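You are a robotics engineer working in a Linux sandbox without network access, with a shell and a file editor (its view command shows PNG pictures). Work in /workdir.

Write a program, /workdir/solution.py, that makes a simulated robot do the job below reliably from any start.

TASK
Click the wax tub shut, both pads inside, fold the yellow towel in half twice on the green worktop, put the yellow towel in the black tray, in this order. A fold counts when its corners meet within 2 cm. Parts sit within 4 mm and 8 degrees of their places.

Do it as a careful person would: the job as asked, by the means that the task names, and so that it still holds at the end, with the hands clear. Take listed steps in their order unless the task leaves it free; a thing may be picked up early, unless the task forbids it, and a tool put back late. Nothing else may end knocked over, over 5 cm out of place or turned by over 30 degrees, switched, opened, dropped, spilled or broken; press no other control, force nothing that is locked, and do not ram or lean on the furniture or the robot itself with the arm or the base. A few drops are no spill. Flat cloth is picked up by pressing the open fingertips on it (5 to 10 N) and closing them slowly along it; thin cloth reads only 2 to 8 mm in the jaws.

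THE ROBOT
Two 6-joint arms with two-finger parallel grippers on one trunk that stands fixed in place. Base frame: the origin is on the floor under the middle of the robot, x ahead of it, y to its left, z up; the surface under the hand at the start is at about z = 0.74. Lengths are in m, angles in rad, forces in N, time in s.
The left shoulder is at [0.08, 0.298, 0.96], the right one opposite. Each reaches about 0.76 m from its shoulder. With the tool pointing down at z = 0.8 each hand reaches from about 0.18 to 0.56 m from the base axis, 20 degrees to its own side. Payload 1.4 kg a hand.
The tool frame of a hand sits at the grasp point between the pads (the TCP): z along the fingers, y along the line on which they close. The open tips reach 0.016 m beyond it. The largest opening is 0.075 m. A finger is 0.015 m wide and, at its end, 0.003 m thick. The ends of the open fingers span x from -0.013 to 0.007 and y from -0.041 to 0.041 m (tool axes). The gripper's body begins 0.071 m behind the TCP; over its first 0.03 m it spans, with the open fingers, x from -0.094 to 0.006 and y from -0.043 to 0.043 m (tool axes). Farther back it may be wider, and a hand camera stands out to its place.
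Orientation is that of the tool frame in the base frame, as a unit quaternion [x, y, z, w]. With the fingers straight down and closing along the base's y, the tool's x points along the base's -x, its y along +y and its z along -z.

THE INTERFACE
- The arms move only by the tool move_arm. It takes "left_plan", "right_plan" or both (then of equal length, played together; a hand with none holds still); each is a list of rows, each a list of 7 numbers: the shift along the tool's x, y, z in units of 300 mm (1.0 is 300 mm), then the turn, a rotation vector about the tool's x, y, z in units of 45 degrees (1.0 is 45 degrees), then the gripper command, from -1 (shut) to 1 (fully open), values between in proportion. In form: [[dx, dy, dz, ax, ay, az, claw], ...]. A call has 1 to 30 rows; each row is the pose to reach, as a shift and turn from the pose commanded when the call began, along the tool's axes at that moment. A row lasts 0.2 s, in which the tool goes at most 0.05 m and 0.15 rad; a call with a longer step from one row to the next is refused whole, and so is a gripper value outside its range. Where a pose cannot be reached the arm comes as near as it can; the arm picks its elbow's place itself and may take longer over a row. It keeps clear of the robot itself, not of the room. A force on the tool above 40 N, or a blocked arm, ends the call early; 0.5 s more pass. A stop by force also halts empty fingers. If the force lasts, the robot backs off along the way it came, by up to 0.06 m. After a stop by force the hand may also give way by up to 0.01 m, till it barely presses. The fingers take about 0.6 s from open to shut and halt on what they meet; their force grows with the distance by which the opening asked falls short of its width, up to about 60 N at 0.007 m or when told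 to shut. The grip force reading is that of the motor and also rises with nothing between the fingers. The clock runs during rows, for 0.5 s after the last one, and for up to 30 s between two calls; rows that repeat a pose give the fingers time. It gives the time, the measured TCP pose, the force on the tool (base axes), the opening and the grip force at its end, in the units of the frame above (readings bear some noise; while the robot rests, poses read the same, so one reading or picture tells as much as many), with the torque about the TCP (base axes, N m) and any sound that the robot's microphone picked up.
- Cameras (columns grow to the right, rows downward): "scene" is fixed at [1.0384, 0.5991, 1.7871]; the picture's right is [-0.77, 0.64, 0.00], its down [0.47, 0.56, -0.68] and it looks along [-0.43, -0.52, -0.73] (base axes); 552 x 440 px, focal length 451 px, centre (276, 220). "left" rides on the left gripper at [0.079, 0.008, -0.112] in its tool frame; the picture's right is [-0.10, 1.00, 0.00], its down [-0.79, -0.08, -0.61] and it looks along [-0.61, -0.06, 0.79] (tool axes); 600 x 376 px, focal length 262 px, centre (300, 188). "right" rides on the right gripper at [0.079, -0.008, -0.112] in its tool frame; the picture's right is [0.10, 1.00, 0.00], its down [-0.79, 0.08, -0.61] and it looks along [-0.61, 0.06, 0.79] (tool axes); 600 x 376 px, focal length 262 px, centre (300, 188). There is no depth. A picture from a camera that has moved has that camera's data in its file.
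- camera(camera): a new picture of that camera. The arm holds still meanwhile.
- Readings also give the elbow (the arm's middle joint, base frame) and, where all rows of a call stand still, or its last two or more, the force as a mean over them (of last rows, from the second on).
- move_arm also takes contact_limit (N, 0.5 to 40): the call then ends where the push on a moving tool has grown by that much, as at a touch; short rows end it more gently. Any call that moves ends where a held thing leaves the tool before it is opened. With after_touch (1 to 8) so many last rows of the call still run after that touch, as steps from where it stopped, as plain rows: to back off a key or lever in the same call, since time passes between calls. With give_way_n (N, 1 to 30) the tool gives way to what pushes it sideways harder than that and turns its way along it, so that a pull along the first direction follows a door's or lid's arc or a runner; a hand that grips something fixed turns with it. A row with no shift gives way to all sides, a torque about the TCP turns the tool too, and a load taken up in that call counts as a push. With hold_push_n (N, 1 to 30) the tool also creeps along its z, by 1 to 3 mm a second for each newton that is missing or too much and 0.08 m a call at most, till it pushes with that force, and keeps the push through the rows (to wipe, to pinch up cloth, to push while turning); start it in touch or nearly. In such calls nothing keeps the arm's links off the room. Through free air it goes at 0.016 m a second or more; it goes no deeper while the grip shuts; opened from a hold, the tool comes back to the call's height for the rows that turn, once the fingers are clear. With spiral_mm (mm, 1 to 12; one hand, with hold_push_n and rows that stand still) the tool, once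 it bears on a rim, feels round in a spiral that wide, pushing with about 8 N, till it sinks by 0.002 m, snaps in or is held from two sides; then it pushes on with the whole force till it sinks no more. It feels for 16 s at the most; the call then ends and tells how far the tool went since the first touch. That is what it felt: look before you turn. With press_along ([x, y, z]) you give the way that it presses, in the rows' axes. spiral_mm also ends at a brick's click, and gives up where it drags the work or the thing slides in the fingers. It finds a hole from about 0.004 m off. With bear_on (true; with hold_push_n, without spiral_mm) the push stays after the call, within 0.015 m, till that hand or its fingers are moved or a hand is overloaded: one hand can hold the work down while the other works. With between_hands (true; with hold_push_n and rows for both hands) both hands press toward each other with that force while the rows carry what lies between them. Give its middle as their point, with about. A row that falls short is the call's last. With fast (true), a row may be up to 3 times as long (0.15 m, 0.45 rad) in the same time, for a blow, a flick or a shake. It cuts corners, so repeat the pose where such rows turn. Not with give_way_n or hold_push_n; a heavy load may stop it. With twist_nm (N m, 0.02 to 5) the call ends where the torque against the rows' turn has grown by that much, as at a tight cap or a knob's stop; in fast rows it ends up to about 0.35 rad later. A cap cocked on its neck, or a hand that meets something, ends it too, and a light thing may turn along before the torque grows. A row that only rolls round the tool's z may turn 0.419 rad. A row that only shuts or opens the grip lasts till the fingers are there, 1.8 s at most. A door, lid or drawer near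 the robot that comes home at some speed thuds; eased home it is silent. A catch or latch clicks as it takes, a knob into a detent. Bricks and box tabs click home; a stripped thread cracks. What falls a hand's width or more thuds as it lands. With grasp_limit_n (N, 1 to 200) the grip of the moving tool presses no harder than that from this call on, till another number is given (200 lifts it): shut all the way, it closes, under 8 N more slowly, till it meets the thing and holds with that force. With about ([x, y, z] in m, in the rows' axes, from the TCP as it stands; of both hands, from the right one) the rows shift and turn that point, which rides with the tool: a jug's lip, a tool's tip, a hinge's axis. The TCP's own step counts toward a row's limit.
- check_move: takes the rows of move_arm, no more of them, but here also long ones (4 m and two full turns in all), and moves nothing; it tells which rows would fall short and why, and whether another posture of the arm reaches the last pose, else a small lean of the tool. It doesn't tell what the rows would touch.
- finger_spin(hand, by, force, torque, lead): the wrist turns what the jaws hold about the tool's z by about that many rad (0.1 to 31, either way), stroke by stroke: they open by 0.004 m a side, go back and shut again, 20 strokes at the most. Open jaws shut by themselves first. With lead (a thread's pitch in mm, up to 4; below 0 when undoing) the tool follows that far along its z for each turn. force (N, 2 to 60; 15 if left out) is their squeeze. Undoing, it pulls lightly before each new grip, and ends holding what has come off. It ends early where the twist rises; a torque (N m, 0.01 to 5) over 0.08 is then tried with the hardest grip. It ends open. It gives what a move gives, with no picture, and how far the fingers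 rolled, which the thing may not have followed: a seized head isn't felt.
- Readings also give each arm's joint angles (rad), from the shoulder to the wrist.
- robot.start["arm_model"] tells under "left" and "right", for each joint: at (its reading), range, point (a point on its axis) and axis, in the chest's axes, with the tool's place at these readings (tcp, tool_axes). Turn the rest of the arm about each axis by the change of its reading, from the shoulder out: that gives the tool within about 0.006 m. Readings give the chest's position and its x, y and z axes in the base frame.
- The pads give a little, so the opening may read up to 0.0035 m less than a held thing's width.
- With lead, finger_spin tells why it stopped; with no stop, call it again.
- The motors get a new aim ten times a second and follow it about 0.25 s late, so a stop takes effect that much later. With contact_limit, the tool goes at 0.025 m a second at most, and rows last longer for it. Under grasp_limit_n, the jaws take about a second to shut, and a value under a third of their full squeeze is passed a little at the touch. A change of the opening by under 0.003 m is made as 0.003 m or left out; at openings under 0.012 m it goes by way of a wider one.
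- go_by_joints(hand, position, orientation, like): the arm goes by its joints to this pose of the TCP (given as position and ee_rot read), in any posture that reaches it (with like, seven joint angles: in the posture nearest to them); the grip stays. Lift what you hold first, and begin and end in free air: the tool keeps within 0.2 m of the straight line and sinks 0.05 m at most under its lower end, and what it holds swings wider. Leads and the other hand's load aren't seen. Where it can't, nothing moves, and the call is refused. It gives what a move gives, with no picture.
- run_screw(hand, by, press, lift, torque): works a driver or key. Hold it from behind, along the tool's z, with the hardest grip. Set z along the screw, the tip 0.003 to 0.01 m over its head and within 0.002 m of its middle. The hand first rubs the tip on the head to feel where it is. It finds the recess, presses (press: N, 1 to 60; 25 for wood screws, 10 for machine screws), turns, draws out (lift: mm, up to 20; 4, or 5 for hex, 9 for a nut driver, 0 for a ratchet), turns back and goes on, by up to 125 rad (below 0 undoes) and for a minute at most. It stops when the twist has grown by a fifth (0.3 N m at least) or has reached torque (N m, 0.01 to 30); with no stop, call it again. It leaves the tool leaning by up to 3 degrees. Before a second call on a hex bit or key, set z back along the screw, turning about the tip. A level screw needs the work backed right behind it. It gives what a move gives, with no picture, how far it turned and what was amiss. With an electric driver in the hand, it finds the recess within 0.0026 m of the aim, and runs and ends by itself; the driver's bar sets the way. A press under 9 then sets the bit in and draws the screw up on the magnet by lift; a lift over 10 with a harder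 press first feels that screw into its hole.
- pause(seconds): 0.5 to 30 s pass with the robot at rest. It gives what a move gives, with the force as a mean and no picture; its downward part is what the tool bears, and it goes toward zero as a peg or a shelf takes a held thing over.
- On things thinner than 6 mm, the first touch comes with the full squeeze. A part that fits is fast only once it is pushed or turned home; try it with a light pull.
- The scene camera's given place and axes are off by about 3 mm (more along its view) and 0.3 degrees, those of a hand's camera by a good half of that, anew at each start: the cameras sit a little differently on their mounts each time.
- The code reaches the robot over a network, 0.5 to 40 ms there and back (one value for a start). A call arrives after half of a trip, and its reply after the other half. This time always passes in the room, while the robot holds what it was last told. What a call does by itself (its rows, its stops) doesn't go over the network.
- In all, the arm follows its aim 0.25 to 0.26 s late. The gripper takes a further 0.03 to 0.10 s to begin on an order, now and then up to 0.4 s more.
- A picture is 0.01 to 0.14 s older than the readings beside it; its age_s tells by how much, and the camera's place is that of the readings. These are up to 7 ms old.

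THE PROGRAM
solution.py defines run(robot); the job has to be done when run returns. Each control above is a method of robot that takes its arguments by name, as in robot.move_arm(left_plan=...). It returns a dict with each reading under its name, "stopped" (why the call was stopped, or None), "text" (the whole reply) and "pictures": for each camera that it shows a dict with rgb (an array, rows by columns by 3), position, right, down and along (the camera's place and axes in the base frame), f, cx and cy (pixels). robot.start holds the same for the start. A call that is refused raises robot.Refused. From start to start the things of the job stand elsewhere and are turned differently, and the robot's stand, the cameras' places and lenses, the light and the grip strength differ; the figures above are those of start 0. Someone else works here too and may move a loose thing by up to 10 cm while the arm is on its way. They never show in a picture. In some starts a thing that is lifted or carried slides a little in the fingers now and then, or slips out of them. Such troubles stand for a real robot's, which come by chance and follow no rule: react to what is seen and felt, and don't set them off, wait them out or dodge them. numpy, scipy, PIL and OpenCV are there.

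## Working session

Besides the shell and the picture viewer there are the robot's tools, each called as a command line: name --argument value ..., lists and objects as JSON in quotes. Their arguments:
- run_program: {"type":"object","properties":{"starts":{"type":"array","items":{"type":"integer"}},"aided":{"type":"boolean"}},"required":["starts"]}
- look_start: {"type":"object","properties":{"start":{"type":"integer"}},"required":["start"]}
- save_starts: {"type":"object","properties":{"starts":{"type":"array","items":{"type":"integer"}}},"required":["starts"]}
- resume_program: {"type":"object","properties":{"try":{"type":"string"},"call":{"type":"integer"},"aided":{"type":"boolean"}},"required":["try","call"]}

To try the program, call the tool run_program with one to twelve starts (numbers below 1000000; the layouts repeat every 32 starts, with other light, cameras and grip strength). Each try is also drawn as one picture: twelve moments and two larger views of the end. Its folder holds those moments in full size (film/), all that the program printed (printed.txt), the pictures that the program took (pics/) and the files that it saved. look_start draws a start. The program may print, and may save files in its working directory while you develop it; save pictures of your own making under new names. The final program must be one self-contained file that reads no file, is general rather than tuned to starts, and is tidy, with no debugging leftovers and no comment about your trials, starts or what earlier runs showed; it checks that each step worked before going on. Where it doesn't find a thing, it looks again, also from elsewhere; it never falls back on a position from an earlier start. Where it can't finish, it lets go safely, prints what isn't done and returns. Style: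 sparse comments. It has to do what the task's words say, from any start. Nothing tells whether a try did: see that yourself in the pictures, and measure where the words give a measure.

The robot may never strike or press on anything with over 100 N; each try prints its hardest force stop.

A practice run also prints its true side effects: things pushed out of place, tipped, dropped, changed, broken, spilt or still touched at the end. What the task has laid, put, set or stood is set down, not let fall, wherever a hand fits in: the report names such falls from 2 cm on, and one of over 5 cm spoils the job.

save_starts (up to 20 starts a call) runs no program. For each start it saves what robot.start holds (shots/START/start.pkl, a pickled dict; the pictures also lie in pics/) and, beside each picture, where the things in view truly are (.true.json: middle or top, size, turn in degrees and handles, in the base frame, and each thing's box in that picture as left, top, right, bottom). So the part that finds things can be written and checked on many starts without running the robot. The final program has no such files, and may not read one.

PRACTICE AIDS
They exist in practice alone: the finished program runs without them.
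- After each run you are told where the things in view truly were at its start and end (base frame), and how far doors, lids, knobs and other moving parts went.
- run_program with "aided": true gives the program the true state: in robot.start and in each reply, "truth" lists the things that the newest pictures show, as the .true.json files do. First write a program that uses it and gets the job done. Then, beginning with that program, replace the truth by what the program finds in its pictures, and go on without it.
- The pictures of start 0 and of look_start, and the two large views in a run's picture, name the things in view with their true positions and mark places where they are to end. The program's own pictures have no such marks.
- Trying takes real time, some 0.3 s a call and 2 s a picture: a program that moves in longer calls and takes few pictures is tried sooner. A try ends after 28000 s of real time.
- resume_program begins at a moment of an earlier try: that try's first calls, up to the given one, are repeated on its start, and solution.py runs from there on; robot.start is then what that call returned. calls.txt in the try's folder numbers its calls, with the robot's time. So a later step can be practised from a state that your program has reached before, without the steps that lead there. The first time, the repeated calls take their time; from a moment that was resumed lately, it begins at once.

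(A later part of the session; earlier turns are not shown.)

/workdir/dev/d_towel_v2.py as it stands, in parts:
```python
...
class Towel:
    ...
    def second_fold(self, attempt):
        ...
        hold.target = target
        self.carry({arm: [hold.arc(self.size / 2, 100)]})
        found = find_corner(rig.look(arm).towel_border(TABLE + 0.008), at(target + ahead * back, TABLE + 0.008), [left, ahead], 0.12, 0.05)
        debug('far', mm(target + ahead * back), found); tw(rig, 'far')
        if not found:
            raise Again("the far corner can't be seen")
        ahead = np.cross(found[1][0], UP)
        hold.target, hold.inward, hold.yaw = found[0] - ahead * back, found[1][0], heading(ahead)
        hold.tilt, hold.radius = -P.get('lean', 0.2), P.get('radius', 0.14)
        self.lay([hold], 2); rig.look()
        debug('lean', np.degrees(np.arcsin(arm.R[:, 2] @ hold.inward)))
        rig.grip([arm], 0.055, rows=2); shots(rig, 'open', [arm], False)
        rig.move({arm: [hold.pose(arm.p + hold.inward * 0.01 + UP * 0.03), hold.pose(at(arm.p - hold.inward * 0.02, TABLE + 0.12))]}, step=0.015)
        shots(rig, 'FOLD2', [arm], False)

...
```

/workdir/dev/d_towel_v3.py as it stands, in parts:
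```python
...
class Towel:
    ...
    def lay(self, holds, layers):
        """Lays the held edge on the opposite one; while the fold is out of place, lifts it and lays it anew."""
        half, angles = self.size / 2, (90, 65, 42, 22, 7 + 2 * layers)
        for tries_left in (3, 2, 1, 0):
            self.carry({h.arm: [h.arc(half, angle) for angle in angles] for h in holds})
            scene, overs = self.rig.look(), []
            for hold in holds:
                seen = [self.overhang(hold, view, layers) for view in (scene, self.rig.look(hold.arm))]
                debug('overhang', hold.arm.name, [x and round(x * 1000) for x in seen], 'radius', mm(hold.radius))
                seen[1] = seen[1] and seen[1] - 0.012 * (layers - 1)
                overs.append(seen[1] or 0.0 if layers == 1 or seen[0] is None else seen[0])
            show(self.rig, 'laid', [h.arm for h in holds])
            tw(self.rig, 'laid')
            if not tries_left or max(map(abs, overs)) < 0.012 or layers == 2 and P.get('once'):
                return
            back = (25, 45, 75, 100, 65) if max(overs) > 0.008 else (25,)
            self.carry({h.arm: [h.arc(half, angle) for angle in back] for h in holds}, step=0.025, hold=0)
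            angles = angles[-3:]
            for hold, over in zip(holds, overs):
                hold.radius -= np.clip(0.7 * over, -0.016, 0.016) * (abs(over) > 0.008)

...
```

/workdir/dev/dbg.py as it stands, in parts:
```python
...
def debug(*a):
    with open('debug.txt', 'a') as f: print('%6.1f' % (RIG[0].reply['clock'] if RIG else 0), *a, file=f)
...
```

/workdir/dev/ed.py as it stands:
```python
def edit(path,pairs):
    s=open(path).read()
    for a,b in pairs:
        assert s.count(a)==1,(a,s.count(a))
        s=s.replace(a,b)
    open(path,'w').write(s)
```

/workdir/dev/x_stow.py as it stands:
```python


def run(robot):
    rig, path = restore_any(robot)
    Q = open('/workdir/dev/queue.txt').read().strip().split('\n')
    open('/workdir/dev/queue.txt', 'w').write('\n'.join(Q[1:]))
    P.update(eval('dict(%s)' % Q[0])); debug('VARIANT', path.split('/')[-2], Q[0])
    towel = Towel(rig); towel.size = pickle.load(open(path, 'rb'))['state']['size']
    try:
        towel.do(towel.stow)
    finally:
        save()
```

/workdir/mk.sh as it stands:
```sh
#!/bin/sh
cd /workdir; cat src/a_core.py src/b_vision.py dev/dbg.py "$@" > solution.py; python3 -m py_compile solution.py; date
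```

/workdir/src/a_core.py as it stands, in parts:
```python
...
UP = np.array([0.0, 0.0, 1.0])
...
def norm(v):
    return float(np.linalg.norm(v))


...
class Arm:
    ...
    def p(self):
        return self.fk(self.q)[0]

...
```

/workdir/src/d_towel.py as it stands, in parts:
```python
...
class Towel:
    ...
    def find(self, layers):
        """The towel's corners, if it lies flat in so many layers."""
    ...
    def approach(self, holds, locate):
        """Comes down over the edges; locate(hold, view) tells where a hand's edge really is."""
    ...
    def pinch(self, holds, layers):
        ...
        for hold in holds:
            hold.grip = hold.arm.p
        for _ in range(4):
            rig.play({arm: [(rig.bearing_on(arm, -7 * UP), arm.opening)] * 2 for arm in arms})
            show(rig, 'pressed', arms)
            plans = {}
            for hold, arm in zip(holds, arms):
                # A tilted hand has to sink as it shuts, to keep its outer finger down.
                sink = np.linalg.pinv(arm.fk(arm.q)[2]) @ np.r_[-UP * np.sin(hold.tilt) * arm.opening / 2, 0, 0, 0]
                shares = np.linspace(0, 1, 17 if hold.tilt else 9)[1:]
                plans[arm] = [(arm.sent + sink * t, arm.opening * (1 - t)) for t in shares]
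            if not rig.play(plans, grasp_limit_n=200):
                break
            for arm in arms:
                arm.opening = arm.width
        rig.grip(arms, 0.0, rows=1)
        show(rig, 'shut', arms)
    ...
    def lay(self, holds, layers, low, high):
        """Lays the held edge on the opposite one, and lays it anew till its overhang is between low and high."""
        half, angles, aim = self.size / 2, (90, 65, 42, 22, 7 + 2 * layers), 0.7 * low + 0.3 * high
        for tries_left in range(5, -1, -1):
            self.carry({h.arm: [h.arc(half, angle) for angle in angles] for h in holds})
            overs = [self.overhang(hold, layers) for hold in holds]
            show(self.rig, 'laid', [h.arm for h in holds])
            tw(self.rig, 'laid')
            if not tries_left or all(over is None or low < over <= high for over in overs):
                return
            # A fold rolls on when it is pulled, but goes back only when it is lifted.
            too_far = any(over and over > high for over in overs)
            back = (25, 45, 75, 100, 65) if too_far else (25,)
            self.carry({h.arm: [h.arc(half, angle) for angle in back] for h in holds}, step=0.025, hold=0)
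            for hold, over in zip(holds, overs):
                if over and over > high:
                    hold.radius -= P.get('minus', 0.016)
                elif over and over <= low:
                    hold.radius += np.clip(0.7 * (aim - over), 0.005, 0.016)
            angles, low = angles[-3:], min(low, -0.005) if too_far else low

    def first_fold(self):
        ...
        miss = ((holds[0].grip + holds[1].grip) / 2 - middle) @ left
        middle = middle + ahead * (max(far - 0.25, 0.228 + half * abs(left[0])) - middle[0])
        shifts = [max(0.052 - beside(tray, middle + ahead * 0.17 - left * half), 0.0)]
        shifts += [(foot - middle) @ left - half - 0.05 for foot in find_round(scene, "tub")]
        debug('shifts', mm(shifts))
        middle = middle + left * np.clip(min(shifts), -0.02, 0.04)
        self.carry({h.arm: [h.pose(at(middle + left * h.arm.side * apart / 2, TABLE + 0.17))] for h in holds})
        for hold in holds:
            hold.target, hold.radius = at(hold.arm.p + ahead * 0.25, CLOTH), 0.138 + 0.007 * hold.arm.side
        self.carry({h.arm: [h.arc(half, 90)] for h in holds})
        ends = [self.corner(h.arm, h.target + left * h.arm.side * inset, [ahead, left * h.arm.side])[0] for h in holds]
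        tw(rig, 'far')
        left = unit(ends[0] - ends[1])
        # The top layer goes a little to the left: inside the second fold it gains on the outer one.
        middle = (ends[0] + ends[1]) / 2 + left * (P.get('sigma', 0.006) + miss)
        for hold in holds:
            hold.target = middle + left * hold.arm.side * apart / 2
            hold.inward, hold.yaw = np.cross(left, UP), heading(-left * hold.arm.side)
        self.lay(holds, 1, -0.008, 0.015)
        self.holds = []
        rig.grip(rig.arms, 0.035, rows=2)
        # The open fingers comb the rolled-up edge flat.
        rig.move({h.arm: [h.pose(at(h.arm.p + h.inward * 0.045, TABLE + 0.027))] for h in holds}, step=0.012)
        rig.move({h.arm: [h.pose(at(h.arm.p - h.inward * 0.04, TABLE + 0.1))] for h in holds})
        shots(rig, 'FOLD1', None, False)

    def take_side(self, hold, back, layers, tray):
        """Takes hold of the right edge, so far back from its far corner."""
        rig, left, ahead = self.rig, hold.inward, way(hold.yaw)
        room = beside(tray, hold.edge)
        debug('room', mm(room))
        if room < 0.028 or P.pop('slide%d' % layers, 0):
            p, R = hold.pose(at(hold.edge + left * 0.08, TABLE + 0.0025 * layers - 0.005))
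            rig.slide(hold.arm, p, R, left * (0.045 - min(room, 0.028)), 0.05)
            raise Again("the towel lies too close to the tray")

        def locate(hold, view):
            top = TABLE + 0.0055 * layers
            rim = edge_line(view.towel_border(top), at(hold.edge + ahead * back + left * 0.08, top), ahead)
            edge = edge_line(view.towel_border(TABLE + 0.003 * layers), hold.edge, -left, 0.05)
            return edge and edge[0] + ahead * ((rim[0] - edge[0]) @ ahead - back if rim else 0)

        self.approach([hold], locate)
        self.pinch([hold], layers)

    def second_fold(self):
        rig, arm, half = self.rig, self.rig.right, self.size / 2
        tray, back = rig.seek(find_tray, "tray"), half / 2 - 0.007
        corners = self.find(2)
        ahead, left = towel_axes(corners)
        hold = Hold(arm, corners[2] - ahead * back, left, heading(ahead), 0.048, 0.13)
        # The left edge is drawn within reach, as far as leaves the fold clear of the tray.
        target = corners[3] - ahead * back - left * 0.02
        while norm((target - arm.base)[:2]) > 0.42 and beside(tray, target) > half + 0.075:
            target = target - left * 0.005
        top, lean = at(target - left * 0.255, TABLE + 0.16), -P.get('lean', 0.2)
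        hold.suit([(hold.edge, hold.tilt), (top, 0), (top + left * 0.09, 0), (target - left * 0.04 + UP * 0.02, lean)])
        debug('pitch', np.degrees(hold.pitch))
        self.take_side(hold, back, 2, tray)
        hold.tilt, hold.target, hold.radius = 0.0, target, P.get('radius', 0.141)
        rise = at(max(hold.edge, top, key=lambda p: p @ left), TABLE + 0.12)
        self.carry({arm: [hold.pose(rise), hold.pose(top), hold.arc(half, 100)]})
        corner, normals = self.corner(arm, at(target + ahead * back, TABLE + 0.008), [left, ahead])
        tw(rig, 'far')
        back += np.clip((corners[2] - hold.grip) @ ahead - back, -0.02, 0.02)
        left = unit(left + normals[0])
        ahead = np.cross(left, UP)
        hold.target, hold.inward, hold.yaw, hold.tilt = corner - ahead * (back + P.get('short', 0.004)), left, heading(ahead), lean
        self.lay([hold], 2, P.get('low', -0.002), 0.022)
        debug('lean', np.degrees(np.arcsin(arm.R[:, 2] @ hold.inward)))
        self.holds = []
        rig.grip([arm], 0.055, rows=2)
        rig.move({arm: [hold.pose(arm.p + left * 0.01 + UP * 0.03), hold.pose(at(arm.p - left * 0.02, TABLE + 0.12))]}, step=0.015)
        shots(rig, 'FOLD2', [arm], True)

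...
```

run_program --starts '[157,148,144,132,155,154,141,137,151,152,153,159]' --aided true

```text
start 157: the program ran to its end; ended at 135 s after 117 calls; force stops 0; side effects: none; picture: runs/046_start157/film.png
truly, at the start (base frame, m): wax tub middle [0.272, 0.275, 0.772], turned 92.0 degrees; wax pad middle [0.361, 0.343, 0.748], turned -69.0 degrees; wax pad middle [0.405, 0.44, 0.748], turned 161.0 degrees; tub lid middle [0.303, 0.457, 0.747], turned -2.0 degrees; yellow towel middle [0.467, 0.083, 0.744], its own corners [[0.27, 0.229, 0.744], [0.311, -0.111, 0.743], [0.666, -0.072, 0.745], [0.621, 0.281, 0.744]], 98% lying open; green worktop top [0.502, 0.05, 0.74], turned -90.0 degrees; black tray top [0.36, -0.3, 0.744], turned -90.0 degrees; black tray middle [0.36, -0.3, 0.76], turned -90.0 degrees
truly, at the end (base frame, m): wax tub middle [0.272, 0.275, 0.772], turned 92.0 degrees; wax pad middle [0.361, 0.343, 0.748], turned -69.0 degrees; wax pad middle [0.405, 0.44, 0.748], turned 161.0 degrees; tub lid middle [0.303, 0.457, 0.747], turned -2.0 degrees; yellow towel middle [0.369, -0.298, 0.756], its own corners [[0.456, -0.212, 0.753], [0.458, -0.225, 0.758], [0.461, -0.237, 0.766], [0.459, -0.204, 0.747]], 26% lying open; green worktop top [0.502, 0.05, 0.74], turned -90.0 degrees; black tray top [0.36, -0.3, 0.744], turned -90.0 degrees; black tray middle [0.36, -0.3, 0.76], turned -90.0 degrees

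start 148: the program ran to its end; ended at 118 s after 107 calls; force stops 0; side effects: none; picture: runs/046_start148/film.png
truly, at the start (base frame, m): wax tub middle [0.353, 0.288, 0.772], turned -43.0 degrees; wax pad middle [0.306, 0.179, 0.748], turned -144.0 degrees; wax pad middle [0.528, 0.341, 0.748], turned 2.0 degrees; tub lid middle [0.339, 0.379, 0.747], turned -93.0 degrees; yellow towel middle [0.458, -0.028, 0.744], its own corners [[0.264, 0.123, 0.744], [0.298, -0.219, 0.743], [0.653, -0.187, 0.745], [0.616, 0.166, 0.744]], 97% lying open; green worktop top [0.552, -0.05, 0.74], turned -90.0 degrees; black tray top [0.41, -0.4, 0.744], turned -90.0 degrees; black tray middle [0.41, -0.4, 0.76], turned -90.0 degrees
truly, at the end (base frame, m): wax tub middle [0.353, 0.288, 0.772], turned -43.0 degrees; wax pad middle [0.306, 0.179, 0.748], turned -144.0 degrees; wax pad middle [0.528, 0.341, 0.748], turned 2.0 degrees; tub lid middle [0.339, 0.379, 0.747], turned -93.0 degrees; yellow towel middle [0.412, -0.402, 0.756], its own corners [[0.503, -0.327, 0.752], [0.504, -0.319, 0.755], [0.504, -0.331, 0.766], [0.503, -0.325, 0.747]], 26% lying open; green worktop top [0.552, -0.05, 0.74], turned -90.0 degrees; black tray top [0.41, -0.4, 0.744], turned -90.0 degrees; black tray middle [0.41, -0.4, 0.76], turned -90.0 degrees

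start 144: the program ran to its end; ended at 126 s after 105 calls; force stops 0; side effects: none; picture: runs/046_start144/film.png
truly, at the start (base frame, m): wax tub middle [0.318, 0.327, 0.772], turned 90.0 degrees; wax pad middle [0.619, 0.377, 0.748], turned 49.0 degrees; wax pad middle [0.52, 0.328, 0.748], turned 89.0 degrees; tub lid middle [0.348, 0.503, 0.747], turned -145.0 degrees; yellow towel middle [0.446, 0.048, 0.744], its own corners [[0.258, 0.206, 0.744], [0.278, -0.137, 0.743], [0.635, -0.119, 0.745], [0.611, 0.236, 0.744]], 97% lying open; green worktop top [0.552, 0.0, 0.74], turned -90.0 degrees; black tray top [0.41, -0.35, 0.744], turned -90.0 degrees; black tray middle [0.41, -0.35, 0.76], turned -90.0 degrees
truly, at the end (base frame, m): wax tub middle [0.318, 0.327, 0.772], turned 90.0 degrees; wax pad middle [0.619, 0.377, 0.748], turned 49.0 degrees; wax pad middle [0.52, 0.328, 0.748], turned 89.0 degrees; tub lid middle [0.348, 0.503, 0.747], turned -145.0 degrees; yellow towel middle [0.415, -0.348, 0.756], its own corners [[0.504, -0.266, 0.752], [0.505, -0.26, 0.758], [0.506, -0.278, 0.764], [0.504, -0.265, 0.747]], 25% lying open; green worktop top [0.552, 0.0, 0.74], turned -90.0 degrees; black tray top [0.41, -0.35, 0.744], turned -90.0 degrees; black tray middle [0.41, -0.35, 0.76], turned -90.0 degrees

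start 132: the program ran to its end; ended at 116 s after 110 calls; force stops 0; side effects: none; picture: runs/046_start132/film.png
truly, at the start (base frame, m): wax tub middle [0.419, 0.174, 0.772], turned 169.0 degrees; wax pad middle [0.602, 0.212, 0.748], turned 180.0 degrees; wax pad middle [0.515, 0.113, 0.748], turned 36.0 degrees; tub lid middle [0.298, 0.3, 0.747], turned 16.0 degrees; yellow towel middle [0.476, -0.146, 0.744], its own corners [[0.281, 0.003, 0.744], [0.318, -0.339, 0.743], [0.673, -0.303, 0.745], [0.632, 0.05, 0.744]], 98% lying open; green worktop top [0.602, -0.15, 0.74], turned -90.0 degrees; black tray top [0.46, -0.5, 0.744], turned -90.0 degrees; red tray middle [0.36, 0.76, 0.753], turned -90.0 degrees
truly, at the end (base frame, m): wax tub middle [0.419, 0.174, 0.772], turned 169.0 degrees; wax pad middle [0.602, 0.212, 0.748], turned 180.0 degrees; wax pad middle [0.515, 0.113, 0.748], turned 36.0 degrees; tub lid middle [0.298, 0.3, 0.747], turned 16.0 degrees; yellow towel middle [0.464, -0.499, 0.756], its own corners [[0.554, -0.414, 0.753], [0.538, -0.404, 0.759], [0.548, -0.419, 0.764], [0.556, -0.417, 0.748]], 26% lying open; green worktop top [0.602, -0.15, 0.74], turned -90.0 degrees; black tray top [0.46, -0.5, 0.744], turned -90.0 degrees; black tray middle [0.46, -0.5, 0.76], turned -90.0 degrees; red tray middle [0.36, 0.76, 0.753], turned -90.0 degrees

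start 155: the program ran to its end; ended at 120 s after 106 calls; force stops 0; side effects: none; picture: runs/046_start155/film.png
truly, at the start (base frame, m): wax tub middle [0.435, 0.223, 0.772], turned -26.0 degrees; wax pad middle [0.321, 0.062, 0.748], turned -19.0 degrees; wax pad middle [0.578, 0.117, 0.748], turned -74.0 degrees; tub lid middle [0.398, 0.321, 0.747], turned 70.0 degrees; yellow towel middle [0.509, -0.138, 0.744], its own corners [[0.297, -0.015, 0.744], [0.376, -0.349, 0.743], [0.724, -0.269, 0.745], [0.639, 0.076, 0.744]], 98% lying open; green worktop top [0.552, -0.15, 0.74], turned -90.0 degrees; black tray top [0.41, -0.5, 0.744], turned -90.0 degrees; red tray middle [0.31, 0.76, 0.753], turned -90.0 degrees
truly, at the end (base frame, m): wax tub middle [0.435, 0.223, 0.772], turned -26.0 degrees; wax pad middle [0.321, 0.062, 0.748], turned -19.0 degrees; wax pad middle [0.578, 0.117, 0.748], turned -74.0 degrees; tub lid middle [0.398, 0.321, 0.747], turned 70.0 degrees; yellow towel middle [0.412, -0.502, 0.756], its own corners [[0.498, -0.418, 0.752], [0.498, -0.413, 0.757], [0.501, -0.427, 0.766], [0.501, -0.42, 0.747]], 26% lying open; green worktop top [0.552, -0.15, 0.74], turned -90.0 degrees; black tray top [0.41, -0.5, 0.744], turned -90.0 degrees; black tray middle [0.41, -0.5, 0.76], turned -90.0 degrees

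start 154: the program ran to its end; ended at 122 s after 106 calls; force stops 0; side effects: none; picture: runs/046_start154/film.png
truly, at the start (base frame, m): wax tub middle [0.566, 0.531, 0.772], turned 18.0 degrees; wax pad middle [0.428, 0.481, 0.748], turned -167.0 degrees; wax pad middle [0.462, 0.326, 0.748], turned 41.0 degrees; tub lid middle [0.33, 0.576, 0.747], turned -132.0 degrees; yellow towel middle [0.452, 0.058, 0.744], its own corners [[0.254, 0.202, 0.744], [0.298, -0.138, 0.743], [0.652, -0.095, 0.745], [0.604, 0.258, 0.744]], 98% lying open; green worktop top [0.552, 0.05, 0.74], turned -90.0 degrees; black tray top [0.41, -0.3, 0.744], turned -90.0 degrees; black tray middle [0.41, -0.3, 0.76], turned -90.0 degrees
truly, at the end (base frame, m): wax tub middle [0.566, 0.531, 0.772], turned 18.0 degrees; wax pad middle [0.428, 0.481, 0.748], turned -167.0 degrees; wax pad middle [0.462, 0.326, 0.748], turned 41.0 degrees; tub lid middle [0.33, 0.576, 0.747], turned -132.0 degrees; yellow towel middle [0.418, -0.303, 0.756], its own corners [[0.503, -0.217, 0.752], [0.5, -0.212, 0.757], [0.503, -0.223, 0.764], [0.506, -0.219, 0.747]], 26% lying open; green worktop top [0.552, 0.05, 0.74], turned -90.0 degrees; black tray top [0.41, -0.3, 0.744], turned -90.0 degrees; black tray middle [0.41, -0.3, 0.76], turned -90.0 degrees

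start 141: the program ran to its end; ended at 125 s after 105 calls; force stops 0; side effects: none; picture: runs/046_start141/film.png
truly, at the start (base frame, m): wax tub middle [0.321, 0.298, 0.772], turned 103.0 degrees; wax pad middle [0.533, 0.477, 0.748], turned 91.0 degrees; wax pad middle [0.515, 0.34, 0.748], turned 45.0 degrees; tub lid middle [0.343, 0.492, 0.747], turned -7.0 degrees; yellow towel middle [0.552, 0.073, 0.744], its own corners [[0.38, 0.248, 0.744], [0.368, -0.095, 0.743], [0.725, -0.111, 0.745], [0.734, 0.245, 0.744]], 98% lying open; green worktop top [0.602, 0.05, 0.74], turned -90.0 degrees; black tray top [0.46, -0.3, 0.744], turned -90.0 degrees; black tray middle [0.46, -0.3, 0.76], turned -90.0 degrees
truly, at the end (base frame, m): wax tub middle [0.321, 0.298, 0.772], turned 103.0 degrees; wax pad middle [0.533, 0.477, 0.748], turned 91.0 degrees; wax pad middle [0.515, 0.34, 0.748], turned 45.0 degrees; tub lid middle [0.343, 0.492, 0.747], turned -7.0 degrees; yellow towel middle [0.464, -0.301, 0.756], its own corners [[0.551, -0.222, 0.752], [0.556, -0.217, 0.755], [0.556, -0.231, 0.765], [0.552, -0.221, 0.747]], 26% lying open; green worktop top [0.602, 0.05, 0.74], turned -90.0 degrees; black tray top [0.46, -0.3, 0.744], turned -90.0 degrees; black tray middle [0.46, -0.3, 0.76], turned -90.0 degrees

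start 137: the program ran to its end; ended at 120 s after 107 calls; force stops 0; side effects: none; picture: runs/046_start137/film.png
truly, at the start (base frame, m): wax tub middle [0.337, 0.311, 0.772], turned 58.0 degrees; wax pad middle [0.194, 0.422, 0.748], turned -1.0 degrees; wax pad middle [0.479, 0.297, 0.748], turned -117.0 degrees; tub lid middle [0.306, 0.437, 0.747], turned -92.0 degrees; yellow towel middle [0.501, 0.014, 0.744], its own corners [[0.3, 0.155, 0.744], [0.351, -0.185, 0.743], [0.704, -0.135, 0.745], [0.649, 0.216, 0.744]], 97% lying open; green worktop top [0.502, 0.0, 0.74], turned -90.0 degrees; black tray top [0.36, -0.35, 0.744], turned -90.0 degrees
truly, at the end (base frame, m): wax tub middle [0.337, 0.311, 0.772], turned 58.0 degrees; wax pad middle [0.194, 0.422, 0.748], turned -1.0 degrees; wax pad middle [0.479, 0.297, 0.748], turned -117.0 degrees; tub lid middle [0.306, 0.437, 0.747], turned -92.0 degrees; yellow towel middle [0.361, -0.349, 0.757], its own corners [[0.453, -0.273, 0.752], [0.448, -0.265, 0.752], [0.454, -0.277, 0.764], [0.452, -0.271, 0.747]], 26% lying open; green worktop top [0.502, 0.0, 0.74], turned -90.0 degrees; black tray top [0.36, -0.35, 0.744], turned -90.0 degrees; black tray middle [0.36, -0.35, 0.76], turned -90.0 degrees

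start 151: the program ran to its end; ended at 122 s after 106 calls; force stops 0; side effects: none; picture: runs/046_start151/film.png
truly, at the start (base frame, m): wax tub middle [0.305, 0.269, 0.772], turned 70.0 degrees; wax pad middle [0.513, 0.287, 0.748], turned 16.0 degrees; wax pad middle [0.473, 0.436, 0.748], turned 115.0 degrees; tub lid middle [0.309, 0.426, 0.747], turned -157.0 degrees; yellow towel middle [0.521, 0.004, 0.744], its own corners [[0.313, 0.134, 0.744], [0.381, -0.202, 0.743], [0.731, -0.135, 0.745], [0.659, 0.213, 0.744]], 98% lying open; green worktop top [0.552, 0.0, 0.74], turned -90.0 degrees; black tray top [0.41, -0.35, 0.744], turned -90.0 degrees; black tray middle [0.41, -0.35, 0.76], turned -90.0 degrees
truly, at the end (base frame, m): wax tub middle [0.305, 0.269, 0.772], turned 70.0 degrees; wax pad middle [0.513, 0.287, 0.748], turned 16.0 degrees; wax pad middle [0.473, 0.436, 0.748], turned 115.0 degrees; tub lid middle [0.309, 0.426, 0.747], turned -157.0 degrees; yellow towel middle [0.415, -0.351, 0.756], its own corners [[0.496, -0.262, 0.752], [0.5, -0.258, 0.757], [0.5, -0.272, 0.765], [0.494, -0.262, 0.747]], 26% lying open; green worktop top [0.552, 0.0, 0.74], turned -90.0 degrees; black tray top [0.41, -0.35, 0.744], turned -90.0 degrees; black tray middle [0.41, -0.35, 0.76], turned -90.0 degrees

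start 152: the program ran to its end; ended at 115 s after 103 calls; force stops 0; side effects: none; picture: runs/046_start152/film.png
truly, at the start (base frame, m): wax tub middle [0.499, 0.211, 0.772], turned -107.0 degrees; wax pad middle [0.4, 0.306, 0.748], turned -57.0 degrees; wax pad middle [0.279, 0.285, 0.748], turned 52.0 degrees; tub lid middle [0.35, 0.464, 0.747], turned 10.0 degrees; yellow towel middle [0.448, -0.032, 0.744], its own corners [[0.251, 0.113, 0.744], [0.293, -0.227, 0.743], [0.647, -0.186, 0.745], [0.601, 0.167, 0.744]], 98% lying open; green worktop top [0.552, -0.05, 0.74], turned -90.0 degrees; black tray top [0.41, -0.4, 0.744], turned -90.0 degrees
truly, at the end (base frame, m): wax tub middle [0.499, 0.211, 0.772], turned -107.0 degrees; wax pad middle [0.4, 0.306, 0.748], turned -57.0 degrees; wax pad middle [0.279, 0.285, 0.748], turned 52.0 degrees; tub lid middle [0.35, 0.464, 0.747], turned 10.0 degrees; yellow towel middle [0.412, -0.398, 0.756], its own corners [[0.503, -0.321, 0.752], [0.507, -0.317, 0.757], [0.507, -0.329, 0.766], [0.501, -0.32, 0.747]], 26% lying open; green worktop top [0.552, -0.05, 0.74], turned -90.0 degrees; black tray top [0.41, -0.4, 0.744], turned -90.0 degrees; black tray middle [0.41, -0.4, 0.76], turned -90.0 degrees

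start 153: the program ran to its end; ended at 120 s after 104 calls; force stops 0; side effects: none; picture: runs/046_start153/film.png
truly, at the start (base frame, m): wax tub middle [0.28, 0.436, 0.772], turned 178.0 degrees; wax pad middle [0.26, 0.353, 0.748], turned -156.0 degrees; wax pad middle [0.464, 0.279, 0.748], turned 74.0 degrees; tub lid middle [0.328, 0.258, 0.747], turned -83.0 degrees; yellow towel middle [0.516, -0.026, 0.744], its own corners [[0.319, 0.12, 0.744], [0.36, -0.22, 0.743], [0.715, -0.181, 0.745], [0.67, 0.172, 0.744]], 97% lying open; green worktop top [0.552, -0.05, 0.74], turned -90.0 degrees; black tray top [0.41, -0.4, 0.744], turned -90.0 degrees
truly, at the end (base frame, m): wax tub middle [0.28, 0.436, 0.772], turned 178.0 degrees; wax pad middle [0.26, 0.353, 0.748], turned -156.0 degrees; wax pad middle [0.464, 0.279, 0.748], turned 74.0 degrees; tub lid middle [0.328, 0.258, 0.747], turned -83.0 degrees; yellow towel middle [0.412, -0.4, 0.757], its own corners [[0.495, -0.319, 0.753], [0.501, -0.316, 0.755], [0.501, -0.328, 0.765], [0.497, -0.308, 0.747]], 25% lying open; green worktop top [0.552, -0.05, 0.74], turned -90.0 degrees; black tray top [0.41, -0.4, 0.744], turned -90.0 degrees; black tray middle [0.41, -0.4, 0.76], turned -90.0 degrees

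start 159: the program ran to its end; ended at 144 s after 116 calls; force stops 0; side effects: none; picture: runs/046_start159/film.png
truly, at the start (base frame, m): wax tub middle [0.368, 0.225, 0.772], turned -10.0 degrees; wax pad middle [0.62, 0.329, 0.748], turned -20.0 degrees; wax pad middle [0.517, 0.229, 0.748], turned 91.0 degrees; tub lid middle [0.566, 0.424, 0.747], turned 30.0 degrees; yellow towel middle [0.558, -0.002, 0.744], its own corners [[0.361, 0.144, 0.744], [0.402, -0.197, 0.743], [0.757, -0.157, 0.745], [0.711, 0.196, 0.744]], 98% lying open; green worktop top [0.652, -0.05, 0.74], turned -90.0 degrees; black tray top [0.51, -0.4, 0.744], turned -90.0 degrees
truly, at the end (base frame, m): wax tub middle [0.368, 0.225, 0.772], turned -10.0 degrees; wax pad middle [0.62, 0.329, 0.748], turned -20.0 degrees; wax pad middle [0.517, 0.229, 0.748], turned 91.0 degrees; tub lid middle [0.566, 0.424, 0.747], turned 30.0 degrees; yellow towel middle [0.519, -0.392, 0.756], its own corners [[0.603, -0.309, 0.752], [0.609, -0.305, 0.756], [0.61, -0.318, 0.766], [0.601, -0.306, 0.747]], 25% lying open; green worktop top [0.652, -0.05, 0.74], turned -90.0 degrees; black tray top [0.51, -0.4, 0.744], turned -90.0 degrees; black tray middle [0.51, -0.4, 0.76], turned -90.0 degrees
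```

```bash
cd /workdir; python3 dev/cr.py 046 | grep -v VARIANT | sed 's/ top 0[.0-9]*//; s/ D@\[[^]]*\]//'
```

```text
== 046_start132
   FOLD1 max 16 A-D [-4 2 7] B-C [-11 12 5] w3.9/2.3 l-1@145 r-10@131 l2@145 r-6@137
   FOLD2 max 24 A[-4 2 6] B[-23 5 10] C[-13 -3 16] pitch0 w6.7 r9@141 lean-11
  STOWED max 22 A[-2 3 5] B[-18 13 11] C[-8 -2 16] w12.9
== 046_start137
   FOLD1 max 13 A-D [-6 5 12] B-C [-4 12 12] w5.0/2.9 l-2@145 r4@131
   FOLD2 max 16 A[-4 4 5] B[-14 7 6] C[-8 -5 17] pitch12 w7.9 r3@141 lean-11
  STOWED max 13 A[ 1 -2 5] B[-4 6 5] C[ 2 -6 17] w14.5
== 046_start141
   FOLD1 max  9 A-D [-3 0 7] B-C [ 5 8 13] w4.0/4.3 l3@145 r5@131
   FOLD2 max 12 A[-3 0 5] B[0 5 9] C[-3 -7 20] pitch16 w7.3 r43@141 r13@125 lean-11
  STOWED max 14 A[-1 -1 5] B[4 4 8] C[ 4 -10 18] w12.9
== 046_start144
   FOLD1 max 10 A-D [-5 2 11] B-C [-4 9 13] w4.1/3.7 l-2@145 r1@131
   FOLD2 max 19 A[-4 2 5] B[-9 6 10] C[ -8 -13 18] pitch8 w7.5 r24@141 r-1@125 lean-11
  STOWED max 18 A[ 0 -1 5] B[ 1 5 11] C[ 2 -13 17] w13.0
== 046_start148
   FOLD1 max 12 A-D [-5 1 6] B-C [ 3 12 14] w3.7/2.7 l0@145 r-1@131
   FOLD2 max 11 A[-5 2 5] B[-9 7 8] C[-8 -4 21] pitch0 w6.8 r6@141 lean-10
  STOWED max 12 A[ 0 -2 5] B[1 6 8] C[ 1 -6 19] w13.6
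== 046_start151
   FOLD1 max 19 A-D [-2 4 6] B-C [ 9 17 11] w3.6/3.6 l4@145 r12@131
   FOLD2 max 14 A[-1 4 5] B[-5 7 9] C[-12 -5 20] pitch4 w6.8 r18@141 lean-10
  STOWED max 14 A[2 0 5] B[ 6 4 10] C[ 6 -10 18] w12.2
== 046_start152
   FOLD1 max 10 A-D [-5 4 12] B-C [ 0 10 7] w4.8/2.4 l4@145 r2@131
   FOLD2 max 13 A[-3 4 5] B[-6 7 9] C[-4 -6 19] pitch4 w8.2 r5@141 lean-11
  STOWED max 12 A[ 2 -1 5] B[ 6 3 10] C[ 6 -9 19] w13.3
== 046_start153
   FOLD1 max 13 A-D [-4 3 11] B-C [ 6 12 14] w3.8/3.6 l3@145 r1@131
   FOLD2 max 11 A[-4 3 4] B[-3 5 10] C[-4 -6 19] pitch0 w6.0 r6@141 lean-10
  STOWED max 20 A[ -2 -11 6] B[ 4 -8 8] C[ 4 -20 18] w10.9
== 046_start154
   FOLD1 max 12 A-D [-6 2 6] B-C [ 1 12 8] w3.8/3.5 l-1@145 r4@131
   FOLD2 max 17 A[-6 2 5] B[-16 7 11] C[-12 -4 17] pitch20 w5.8 r13@141 lean-11
  STOWED max 11 A[-3 2 5] B[-6 7 10] C[-3 -4 17] w13.8
== 046_start155
   FOLD1 max 12 A-D [-6 2 8] B-C [ 1 12 11] w4.1/3.1 l-2@145 r-4@131
   FOLD2 max 14 A[-6 1 5] B[-13 4 7] C[-9 -7 18] pitch0 w6.8 r7@141 lean-11
  STOWED max 14 A[-3 2 5] B[-3 7 10] C[ 0 -7 19] w13.3
== 046_start157
   FOLD1 max 15 A-D [-6 2 5] B-C [ 1 15 13] w3.8/2.7 l-4@145 r7@131
   FOLD2 max 25 A[-5 3 5] B[ -7 -14 12] C[ -5 -22 19] pitch20 w6.8 r25@141 r-2@125 lean-11
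  STOWED max 33 A[-3 -8 6] B[ -1 -21 11] C[ 2 -33 19] w10.3
== 046_start159
   FOLD1 max 18 A-D [-5 2 5] B-C [ 6 17 8] w3.0/2.5 l1@145 r-4@131
   FOLD2 max  9 A[-4 3 5] B[-4 6 10] C[-8 -2 19] pitch8 w5.7 r16@141 lean-11
  STOWED max 15 A[ 2 -3 5] B[8 1 9] C[ 9 -12 19] w12.5
```

```bash
cd /workdir; cat > dev/l2.py <<'E'
import sys,glob,re
import numpy as np
for d in sorted(sum([glob.glob('/workdir/runs/%s*'%a) for a in sys.argv[1].split(',')],[])):
    t=open(d+'/debug.txt').read(); t=t[t.find('MARK second'):]; s=''
    for l in t.split('\n'):
        m=re.search(r'overhang right \[(\S+), (\S+)\] radius (\S+)',l)
        if m: s+=' | %s %s%s@%.0f'%(l[:6].strip(),m[1],'s'*('s' in m[2]),float(m[3]))
        m=re.search(r'laid . r tip \[(.*?)\]',l)
        if m: tip=np.array(m[1].split(),float)
        m=re.search(r'TOWEL (laid|FOLD2|STOWED) (\[\[.*\]\])',l)
        if m:
            A,B,C,D=np.array(eval(m[2]))
            s+=' %s B%s C%s'%(m[1][0],(B-D)[:2],(C-D)[:2])+(' tip%s'%(tip-D).round().astype(int) if m[1]=='laid' else '')
    print(d.split('/')[-1].replace('start',''),re.sub(r'\s+',' ',s).replace('[ ','['))
E
python3 dev/l2.py 046,039
```

```text
039_132  | 79.8 2@142 l B[-7 -36] C[-10 -64] tip[-81 -46 22] | 83.3 28@156 l B[-2 -26] C[-5 -47] tip[-79 -33 25] | 89.6 3@140 l B[1 -42] C[-3 -65] tip[-75 -49 24] F B[0 7] C[0 -6] S B[9 -1] C[15 -17]
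039_133  | 89.8 9@142 l B[-12 -2] C[-18 -76] tip[-80 -46 21] | 93.2 11@151 l B[-13 4] C[-20 -70] tip[-82 -40 20] | 97.0 33@159 l B[-10 9] C[-18 -57] tip[-82 -30 24] | 103.4 9@143 l B[-12 -1] C[-18 -77] tip[-80 -47 22] F B[-5 10] C[-14 0] S B[5 8] C[1 -5]
039_137  | 79.0 3@142 l B[-19 -5] C[-27 -85] tip[-86 -53 21] | 82.5 16@155 l B[-20 -2] C[-28 -73] tip[-90 -44 22] | 86.0 27@160 l B[-20 5] C[-28 -67] tip[-90 -39 24] | 92.4 1@144 l B[-16 -5] C[-23 -81] tip[-84 -50 23] F B[-8 10] C[-21 -2] S B[4 8] C[-1 -6]
039_144  | 78.8 3@142 l B[-1 -4] C[-20 -76] tip[-79 -36 23] | 82.2 30@155 l B[-5 13] C[-19 -62] tip[-80 -23 22] | 88.3 6@139 l B[-2 -4] C[-17 -77] tip[-78 -38 23] F B[2 6] C[-2 -1] S B[9 2] C[7 -9]
039_145  | 82.2 10@142 l B[-16 3] C[-30 -76] tip[-90 -40 22] | 85.5 12@150 l B[-18 12] C[-30 -68] tip[-91 -32 25] | 88.9 32@157 l B[-14 20] C[-27 -57] tip[-89 -24 25] | 95.2 8@141 l B[-16 3] C[-29 -78] tip[-89 -42 22] F B[-10 12] C[-18 0] S B[5 4] C[4 -13]
039_148  | 82.2 3@142 l B[-18 -4] C[-26 -67] tip[-90 -46 22] | 85.7 30@155 l B[-20 9] C[-26 -54] tip[-90 -34 24] | 92.2 2@139 l B[-18 -3] C[-26 -73] tip[-87 -49 18] F B[-10 9] C[-20 -3] S B[0 13] C[-6 -2]
039_150  | 74.3 11@131 l B[-2 -41] C[-24 -76] tip[-75 -46 19] F B[-1 7] C[-10 -2] S B[6 4] C[2 -10]
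039_154  | 77.4 3@131 l B[-13 -2] C[-21 -83] tip[-80 -52 19] | 80.7 13@138 l B[-8 2] C[-21 -80] tip[-82 -46 21] F B[-5 6] C[-17 -2] S B[4 -3] C[2 -16]
039_155  | 74.3 -11@131 l B[5 -11] C[-5 -82] tip[-66 -58 20] | 78.2 9@147 l B[4 2] C[-6 -68] tip[-69 -45 24] F B[7 5] C[-3 3]
039_156  | 82.8 12@131 l B[-4 -11] C[-9 -74] tip[-70 -59 19] F B[2 2] C[-12 -7] S B[5 4] C[-2 -8]
039_157  | 83.4 12@131 l B[6 -11] C[-7 -79] tip[-73 -50 20] F B[10 -9] C[2 -12] S B[14 -28] C[17 -35]
039_158  | 74.1 12@131 l B[0 -9] C[-4 -69] tip[-76 -50 19] F B[2 2] C[-3 -7] S B[7 5] C[7 -9]
046_132  | 79.0 9@141 l B[-23 -11] C[-11 -76] tip[-89 -55 23] F B[-23 5] C[-13 -3] S B[-18 13] C[-8 -2]
046_137  | 84.1 3@141 l B[-16 -33] C[-9 -62] tip[-88 -50 22] F B[-14 7] C[-8 -5] S B[-4 6] C[2 -6]
046_141  | 77.7 43@141 l B[-12 -60] C[-18 -75] tip[-90 -31 24] | 83.5 13@125 l B[-12 -75] C[-21 -95] tip[-90 -49 21] F B[0 5] C[-3 -7] S B[4 4] C[4 -10]
046_144  | 83.6 24@141 l B[-11 -43] C[-14 -57] tip[-83 -32 23] | 89.5 -1@125 l B[-12 -60] C[-15 -73] tip[-83 -50 20] F B[-9 6] C[-8 -13] S B[1 5] C[2 -13]
046_148  | 74.9 6@141 l B[-11 -40] C[-22 -70] tip[-86 -44 22] F B[-9 7] C[-8 -4] S B[1 6] C[1 -6]
046_151  | 78.7 18@141 l B[-9 -9] C[-9 -73] tip[-75 -55 21] F B[-5 7] C[-12 -5] S B[6 4] C[6 -10]
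046_152  | 79.2 5@141 l B[-3 -37] C[-7 -64] tip[-83 -47 22] F B[-6 7] C[-4 -6] S B[6 3] C[6 -9]
046_153  | 81.5 6@141 l B[-11 4] C[-7 -63] tip[-83 -46 21] F B[-3 5] C[-4 -6] S B[4 -8] C[4 -20]
046_154  | 77.9 13@141 l B[-20 2] C[-16 -77] tip[-89 -47 21] F B[-16 7] C[-12 -4] S B[-6 7] C[-3 -4]
046_155  | 75.8 7@141 l B[-17 -7] C[-3 -66] tip[-82 -58 23] F B[-13 4] C[-9 -7] S B[-3 7] C[0 -7]
046_157  | 87.3 25@141 l B[-24 3] C[-22 -84] tip[-90 -44 20] | 93.1 -2@125 l B[-16 -16] C[-19 -101] tip[-86 -61 17] F B[-7 -14] C[-5 -22] S B[-1 -21] C[2 -33]
046_159  | 92.0 16@141 l B[-13 3] C[-16 -68] tip[-82 -46 21] F B[-4 6] C[-8 -2] S B[8 1] C[9 -12]
```

```bash
cd /workdir; cat > dev/s2.py <<'E'
import sys,glob,re
import numpy as np
for d in sorted(sum([glob.glob('/workdir/runs/%s*'%a) for a in sys.argv[1].split(',')],[])):
    t=open(d+'/debug.txt').read(); t=t[t.rfind('find ['):]
    try:
        F=np.array(eval(re.match(r'find (\[\[.*\]\])',t)[1])); left=F[0]+F[3]-F[1]-F[2]; left/=np.linalg.norm(left); ah=np.array([left[1],-left[0]]); M=np.c_[ah,left]
        T={m[1]:np.array(eval(m[2])) for m in re.finditer(r'TOWEL (\w*) (\[\[.*\]\])',t)}
        D=T[''][3][:2]; g=lambda tag:re.search(tag+r' . r tip \[(.*?)\] F \[(.*?)\] w (\S+)',t)
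        e=np.array(re.findall(r'approach right \[.*?\] \[(.*?)\]',t)[-1].split(),float)
        P,S=g('pressed'),g('shut'); p=np.array(P[1].split(),float); s=np.array(S[1].split(),float)
        sh=(T['STOWED']-T['STOWED'][3]-T['']+T[''][3])[:3,1]
        print(d.split('/')[-1].replace('start',''),'edge',((e[:2]-D)@M).round(),'press',((p[:2]-e[:2])@M).round(),round(p[2]-740),'F',P[2].split()[-1],'shut',((s[:2]-e[:2])@M).round(),round(s[2]-740),'w',S[3],'shift',sh,'drag',((T['lift'][3][:2]-D)@left).round(),'stops',t.count('STOP'))
    except Exception as x: print(d,x)
E
python3 dev/s2.py 046,039,042,045
```

```text
039_132 edge [ -87. -175.] press [-1. 29.] 8 F 10.8 shut [-2. 42.] 12 w 12.4 shift [ -3  -8 -11] drag -13.0 stops 0
039_133 edge [ -99. -171.] press [-2. 29.] 6 F 9.8 shut [-3. 44.] 12 w 12.1 shift [-2 -2 -5] drag -16.0 stops 1
039_137 edge [ -97. -171.] press [-1. 29.] 10 F 9.8 shut [-3. 41.] 14 w 12.8 shift [-3 -2 -4] drag -16.0 stops 0
039_144 edge [ -84. -175.] press [-2. 28.] 6 F 9.6 shut [-1. 42.] 10 w 12.9 shift [-5 -4 -8] drag -20.0 stops 0
039_145 edge [-105. -173.] press [-4. 28.] 1 F 8.4 shut [-5. 37.] 6 w 13.0 shift [ -5  -8 -13] drag -23.0 stops 0
039_148 edge [-101. -175.] press [-3. 30.] 6 F 10. shut [-4. 45.] 7 w 12.2 shift [2 4 1] drag -18.0 stops 1
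039_150 edge [ -94. -175.] press [-2. 30.] 6 F 8.6 shut [-4. 43.] 12 w 12.2 shift [-6 -3 -8] drag -21.0 stops 0
039_154 edge [ -99. -178.] press [-2. 28.] 6 F 10.3 shut [-1. 37.] 9 w 12.2 shift [ -8  -9 -14] drag -18.0 stops 0
/workdir/runs/039_start155 'STOWED'
039_156 edge [ -97. -176.] press [-2. 30.] 4 F 10.9 shut [-5. 43.] 9 w 11.6 shift [ 0  2 -1] drag -17.0 stops 0
039_157 edge [ -86. -176.] press [-3. 28.] 6 F 9.7 shut [-3. 38.] 8 w 11.4 shift [-11 -19 -23] drag -18.0 stops 0
039_158 edge [ -92. -179.] press [-5. 28.] 5 F 9.6 shut [-5. 41.] 10 w 12.6 shift [-2  3 -2] drag -19.0 stops 1
042_157 edge [ -89. -176.] press [-3. 20.] 5 F 10. shut [-3. 34.] 9 w 12.2 shift [ -7 -14 -17] drag -11.0 stops 0
045_148 edge [ -91. -180.] press [-4. 22.] 5 F 9.2 shut [-8. 35.] 10 w 12.2 shift [ -4 -12  -9] drag -13.0 stops 0
046_132 edge [ -97. -178.] press [-4. 25.] 8 F 9.5 shut [-5. 42.] 9 w 13.1 shift [1 8 1] drag -10.0 stops 0
046_137 edge [ -94. -172.] press [-3. 24.] 8 F 8.7 shut [-3. 39.] 12 w 15.0 shift [-6 -1 -1] drag -11.0 stops 0
046_141 edge [ -89. -178.] press [-3. 22.] 2 F 7.2 shut [-3. 36.] 6 w 13.2 shift [-1 -1 -3] drag -15.0 stops 0
046_144 edge [ -91. -181.] press [-2. 23.] 5 F 9.9 shut [-2. 36.] 7 w 13.4 shift [-3 -1  0] drag -16.0 stops 0
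046_148 edge [ -91. -176.] press [-4. 24.] 5 F 10.1 shut [-5. 39.] 9 w 14.3 shift [-4 -1 -2] drag -14.0 stops 0
046_151 edge [ -93. -176.] press [-2. 23.] 2 F 10.5 shut [-4. 37.] 4 w 12.2 shift [-4 -3 -5] drag -11.0 stops 1
046_152 edge [ -89. -175.] press [-2. 24.] 8 F 9.1 shut [-3. 38.] 11 w 13.6 shift [-5 -4 -3] drag -14.0 stops 0
046_153 edge [ -89. -181.] press [-1. 23.] 5 F 9.6 shut [-2. 35.] 8 w 11.2 shift [-14 -13 -14] drag -16.0 stops 0
046_154 edge [ -98. -177.] press [-3. 22.] 5 F 10.3 shut [-5. 39.] 8 w 14.4 shift [0 0 0] drag -15.0 stops 0
046_155 edge [ -94. -179.] press [-2. 25.] 5 F 10. shut [-5. 37.] 7 w 13.3 shift [1 3 0] drag -15.0 stops 0
046_157 edge [ -93. -181.] press [-3. 21.] 5 F 11.5 shut [-8. 29.] 12 w 10.6 shift [-11  -7 -11] drag -18.0 stops 0
046_159 edge [ -90. -179.] press [-5. 23.] 6 F 10.5 shut [-6. 37.] 8 w 12.7 shift [ -6  -5 -10] drag -13.0 stops 0
```

```bash
cd /workdir; python3 dev/tags.py 046_start153,046_start157,046_start148,046_start154 FOLD2:scene,lift:right,over:right,STOWED:right 400 4
```

```text
(no output)
```

View /workdir/dev/v.png

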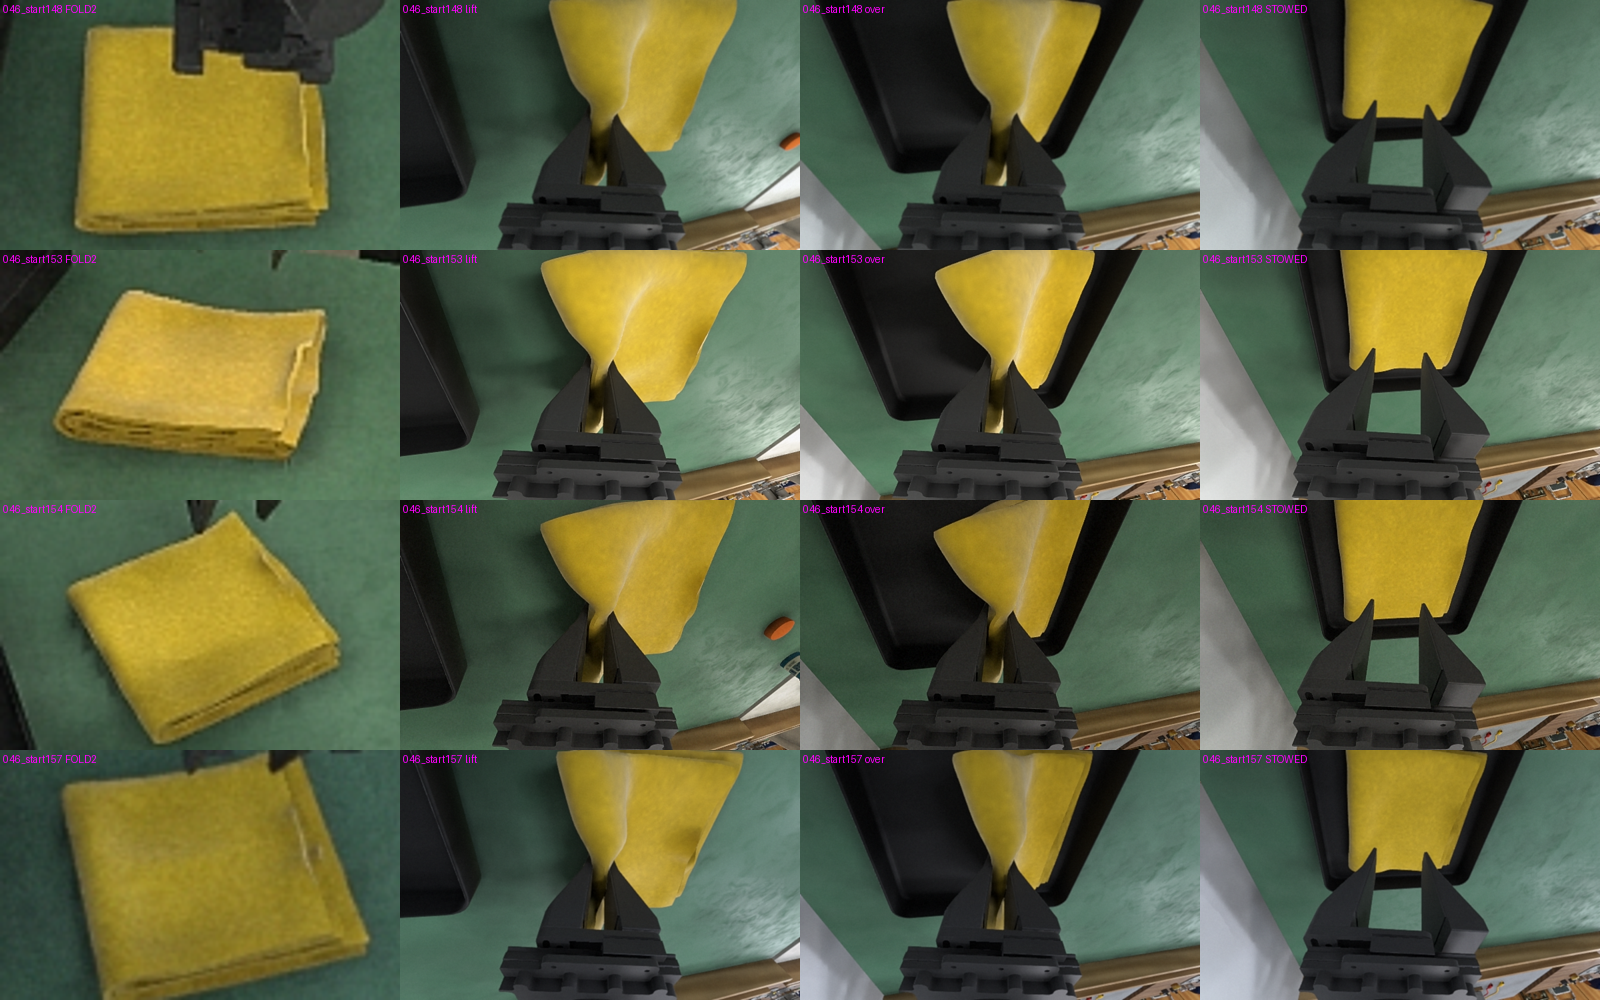

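```bash
cd /workdir; python3 - <<'E'
exec(open('dev/ed.py').read())
edit('src/d_towel.py',[
('''np.r_[-UP * np.sin(hold.tilt) * arm.opening / 2, 0, 0, 0]''','''np.r_[(hold.inward * P.get('pin%d' % layers, 0) - UP * np.sin(hold.tilt)) * arm.opening / 2, 0, 0, 0]'''),
("0.138 + 0.007 * hold.arm.side","0.139 + 0.006 * hold.arm.side"),
("self.lay(holds, 1, -0.008, 0.015)","self.lay(holds, 1, -0.006, 0.015)"),
("P.get('radius', 0.141)","P.get('radius', 0.14)"),
("P.get('low', -0.002)","P.get('low', 0.001)"),
("P.get('short', 0.004)","P.get('short', 0.002)"),
("hold.radius -= P.get('minus', 0.016)","hold.radius -= np.clip(0.45 * (over - aim), 0.006, 0.016)"),
("angles, low = angles[-3:], min(low, -0.005) if too_far else low","angles = angles[-3:]"),
("        self.approach([hold], locate)\n","        self.approach([hold], locate)\n        hold.edge = hold.edge + left * P.get('in%d' % layers, 0)\n"),
])
E
./mk.sh src/c_tub.py src/d_towel.py src/e_survey.py dev/x_stow.py; grep -H 'MARK stow' runs/046_*/debug.txt | awk '{print $1,$NF}' | sed 's/runs.//; s/.debug.txt://' | tr '\n' ';'
printf '%s\n' "pin4=.7" "in4=.003" "bite4=.061" "tilt4=.1" "tilt4=.28" > dev/queue.txt
```

```text
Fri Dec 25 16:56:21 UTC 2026
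046_start132 80;046_start137 78;046_start141 77;046_start144 76;046_start148 77;046_start151 74;046_start152 74;046_start153 74;046_start154 76;046_start155 74;046_start157 86;046_start159 84;
```

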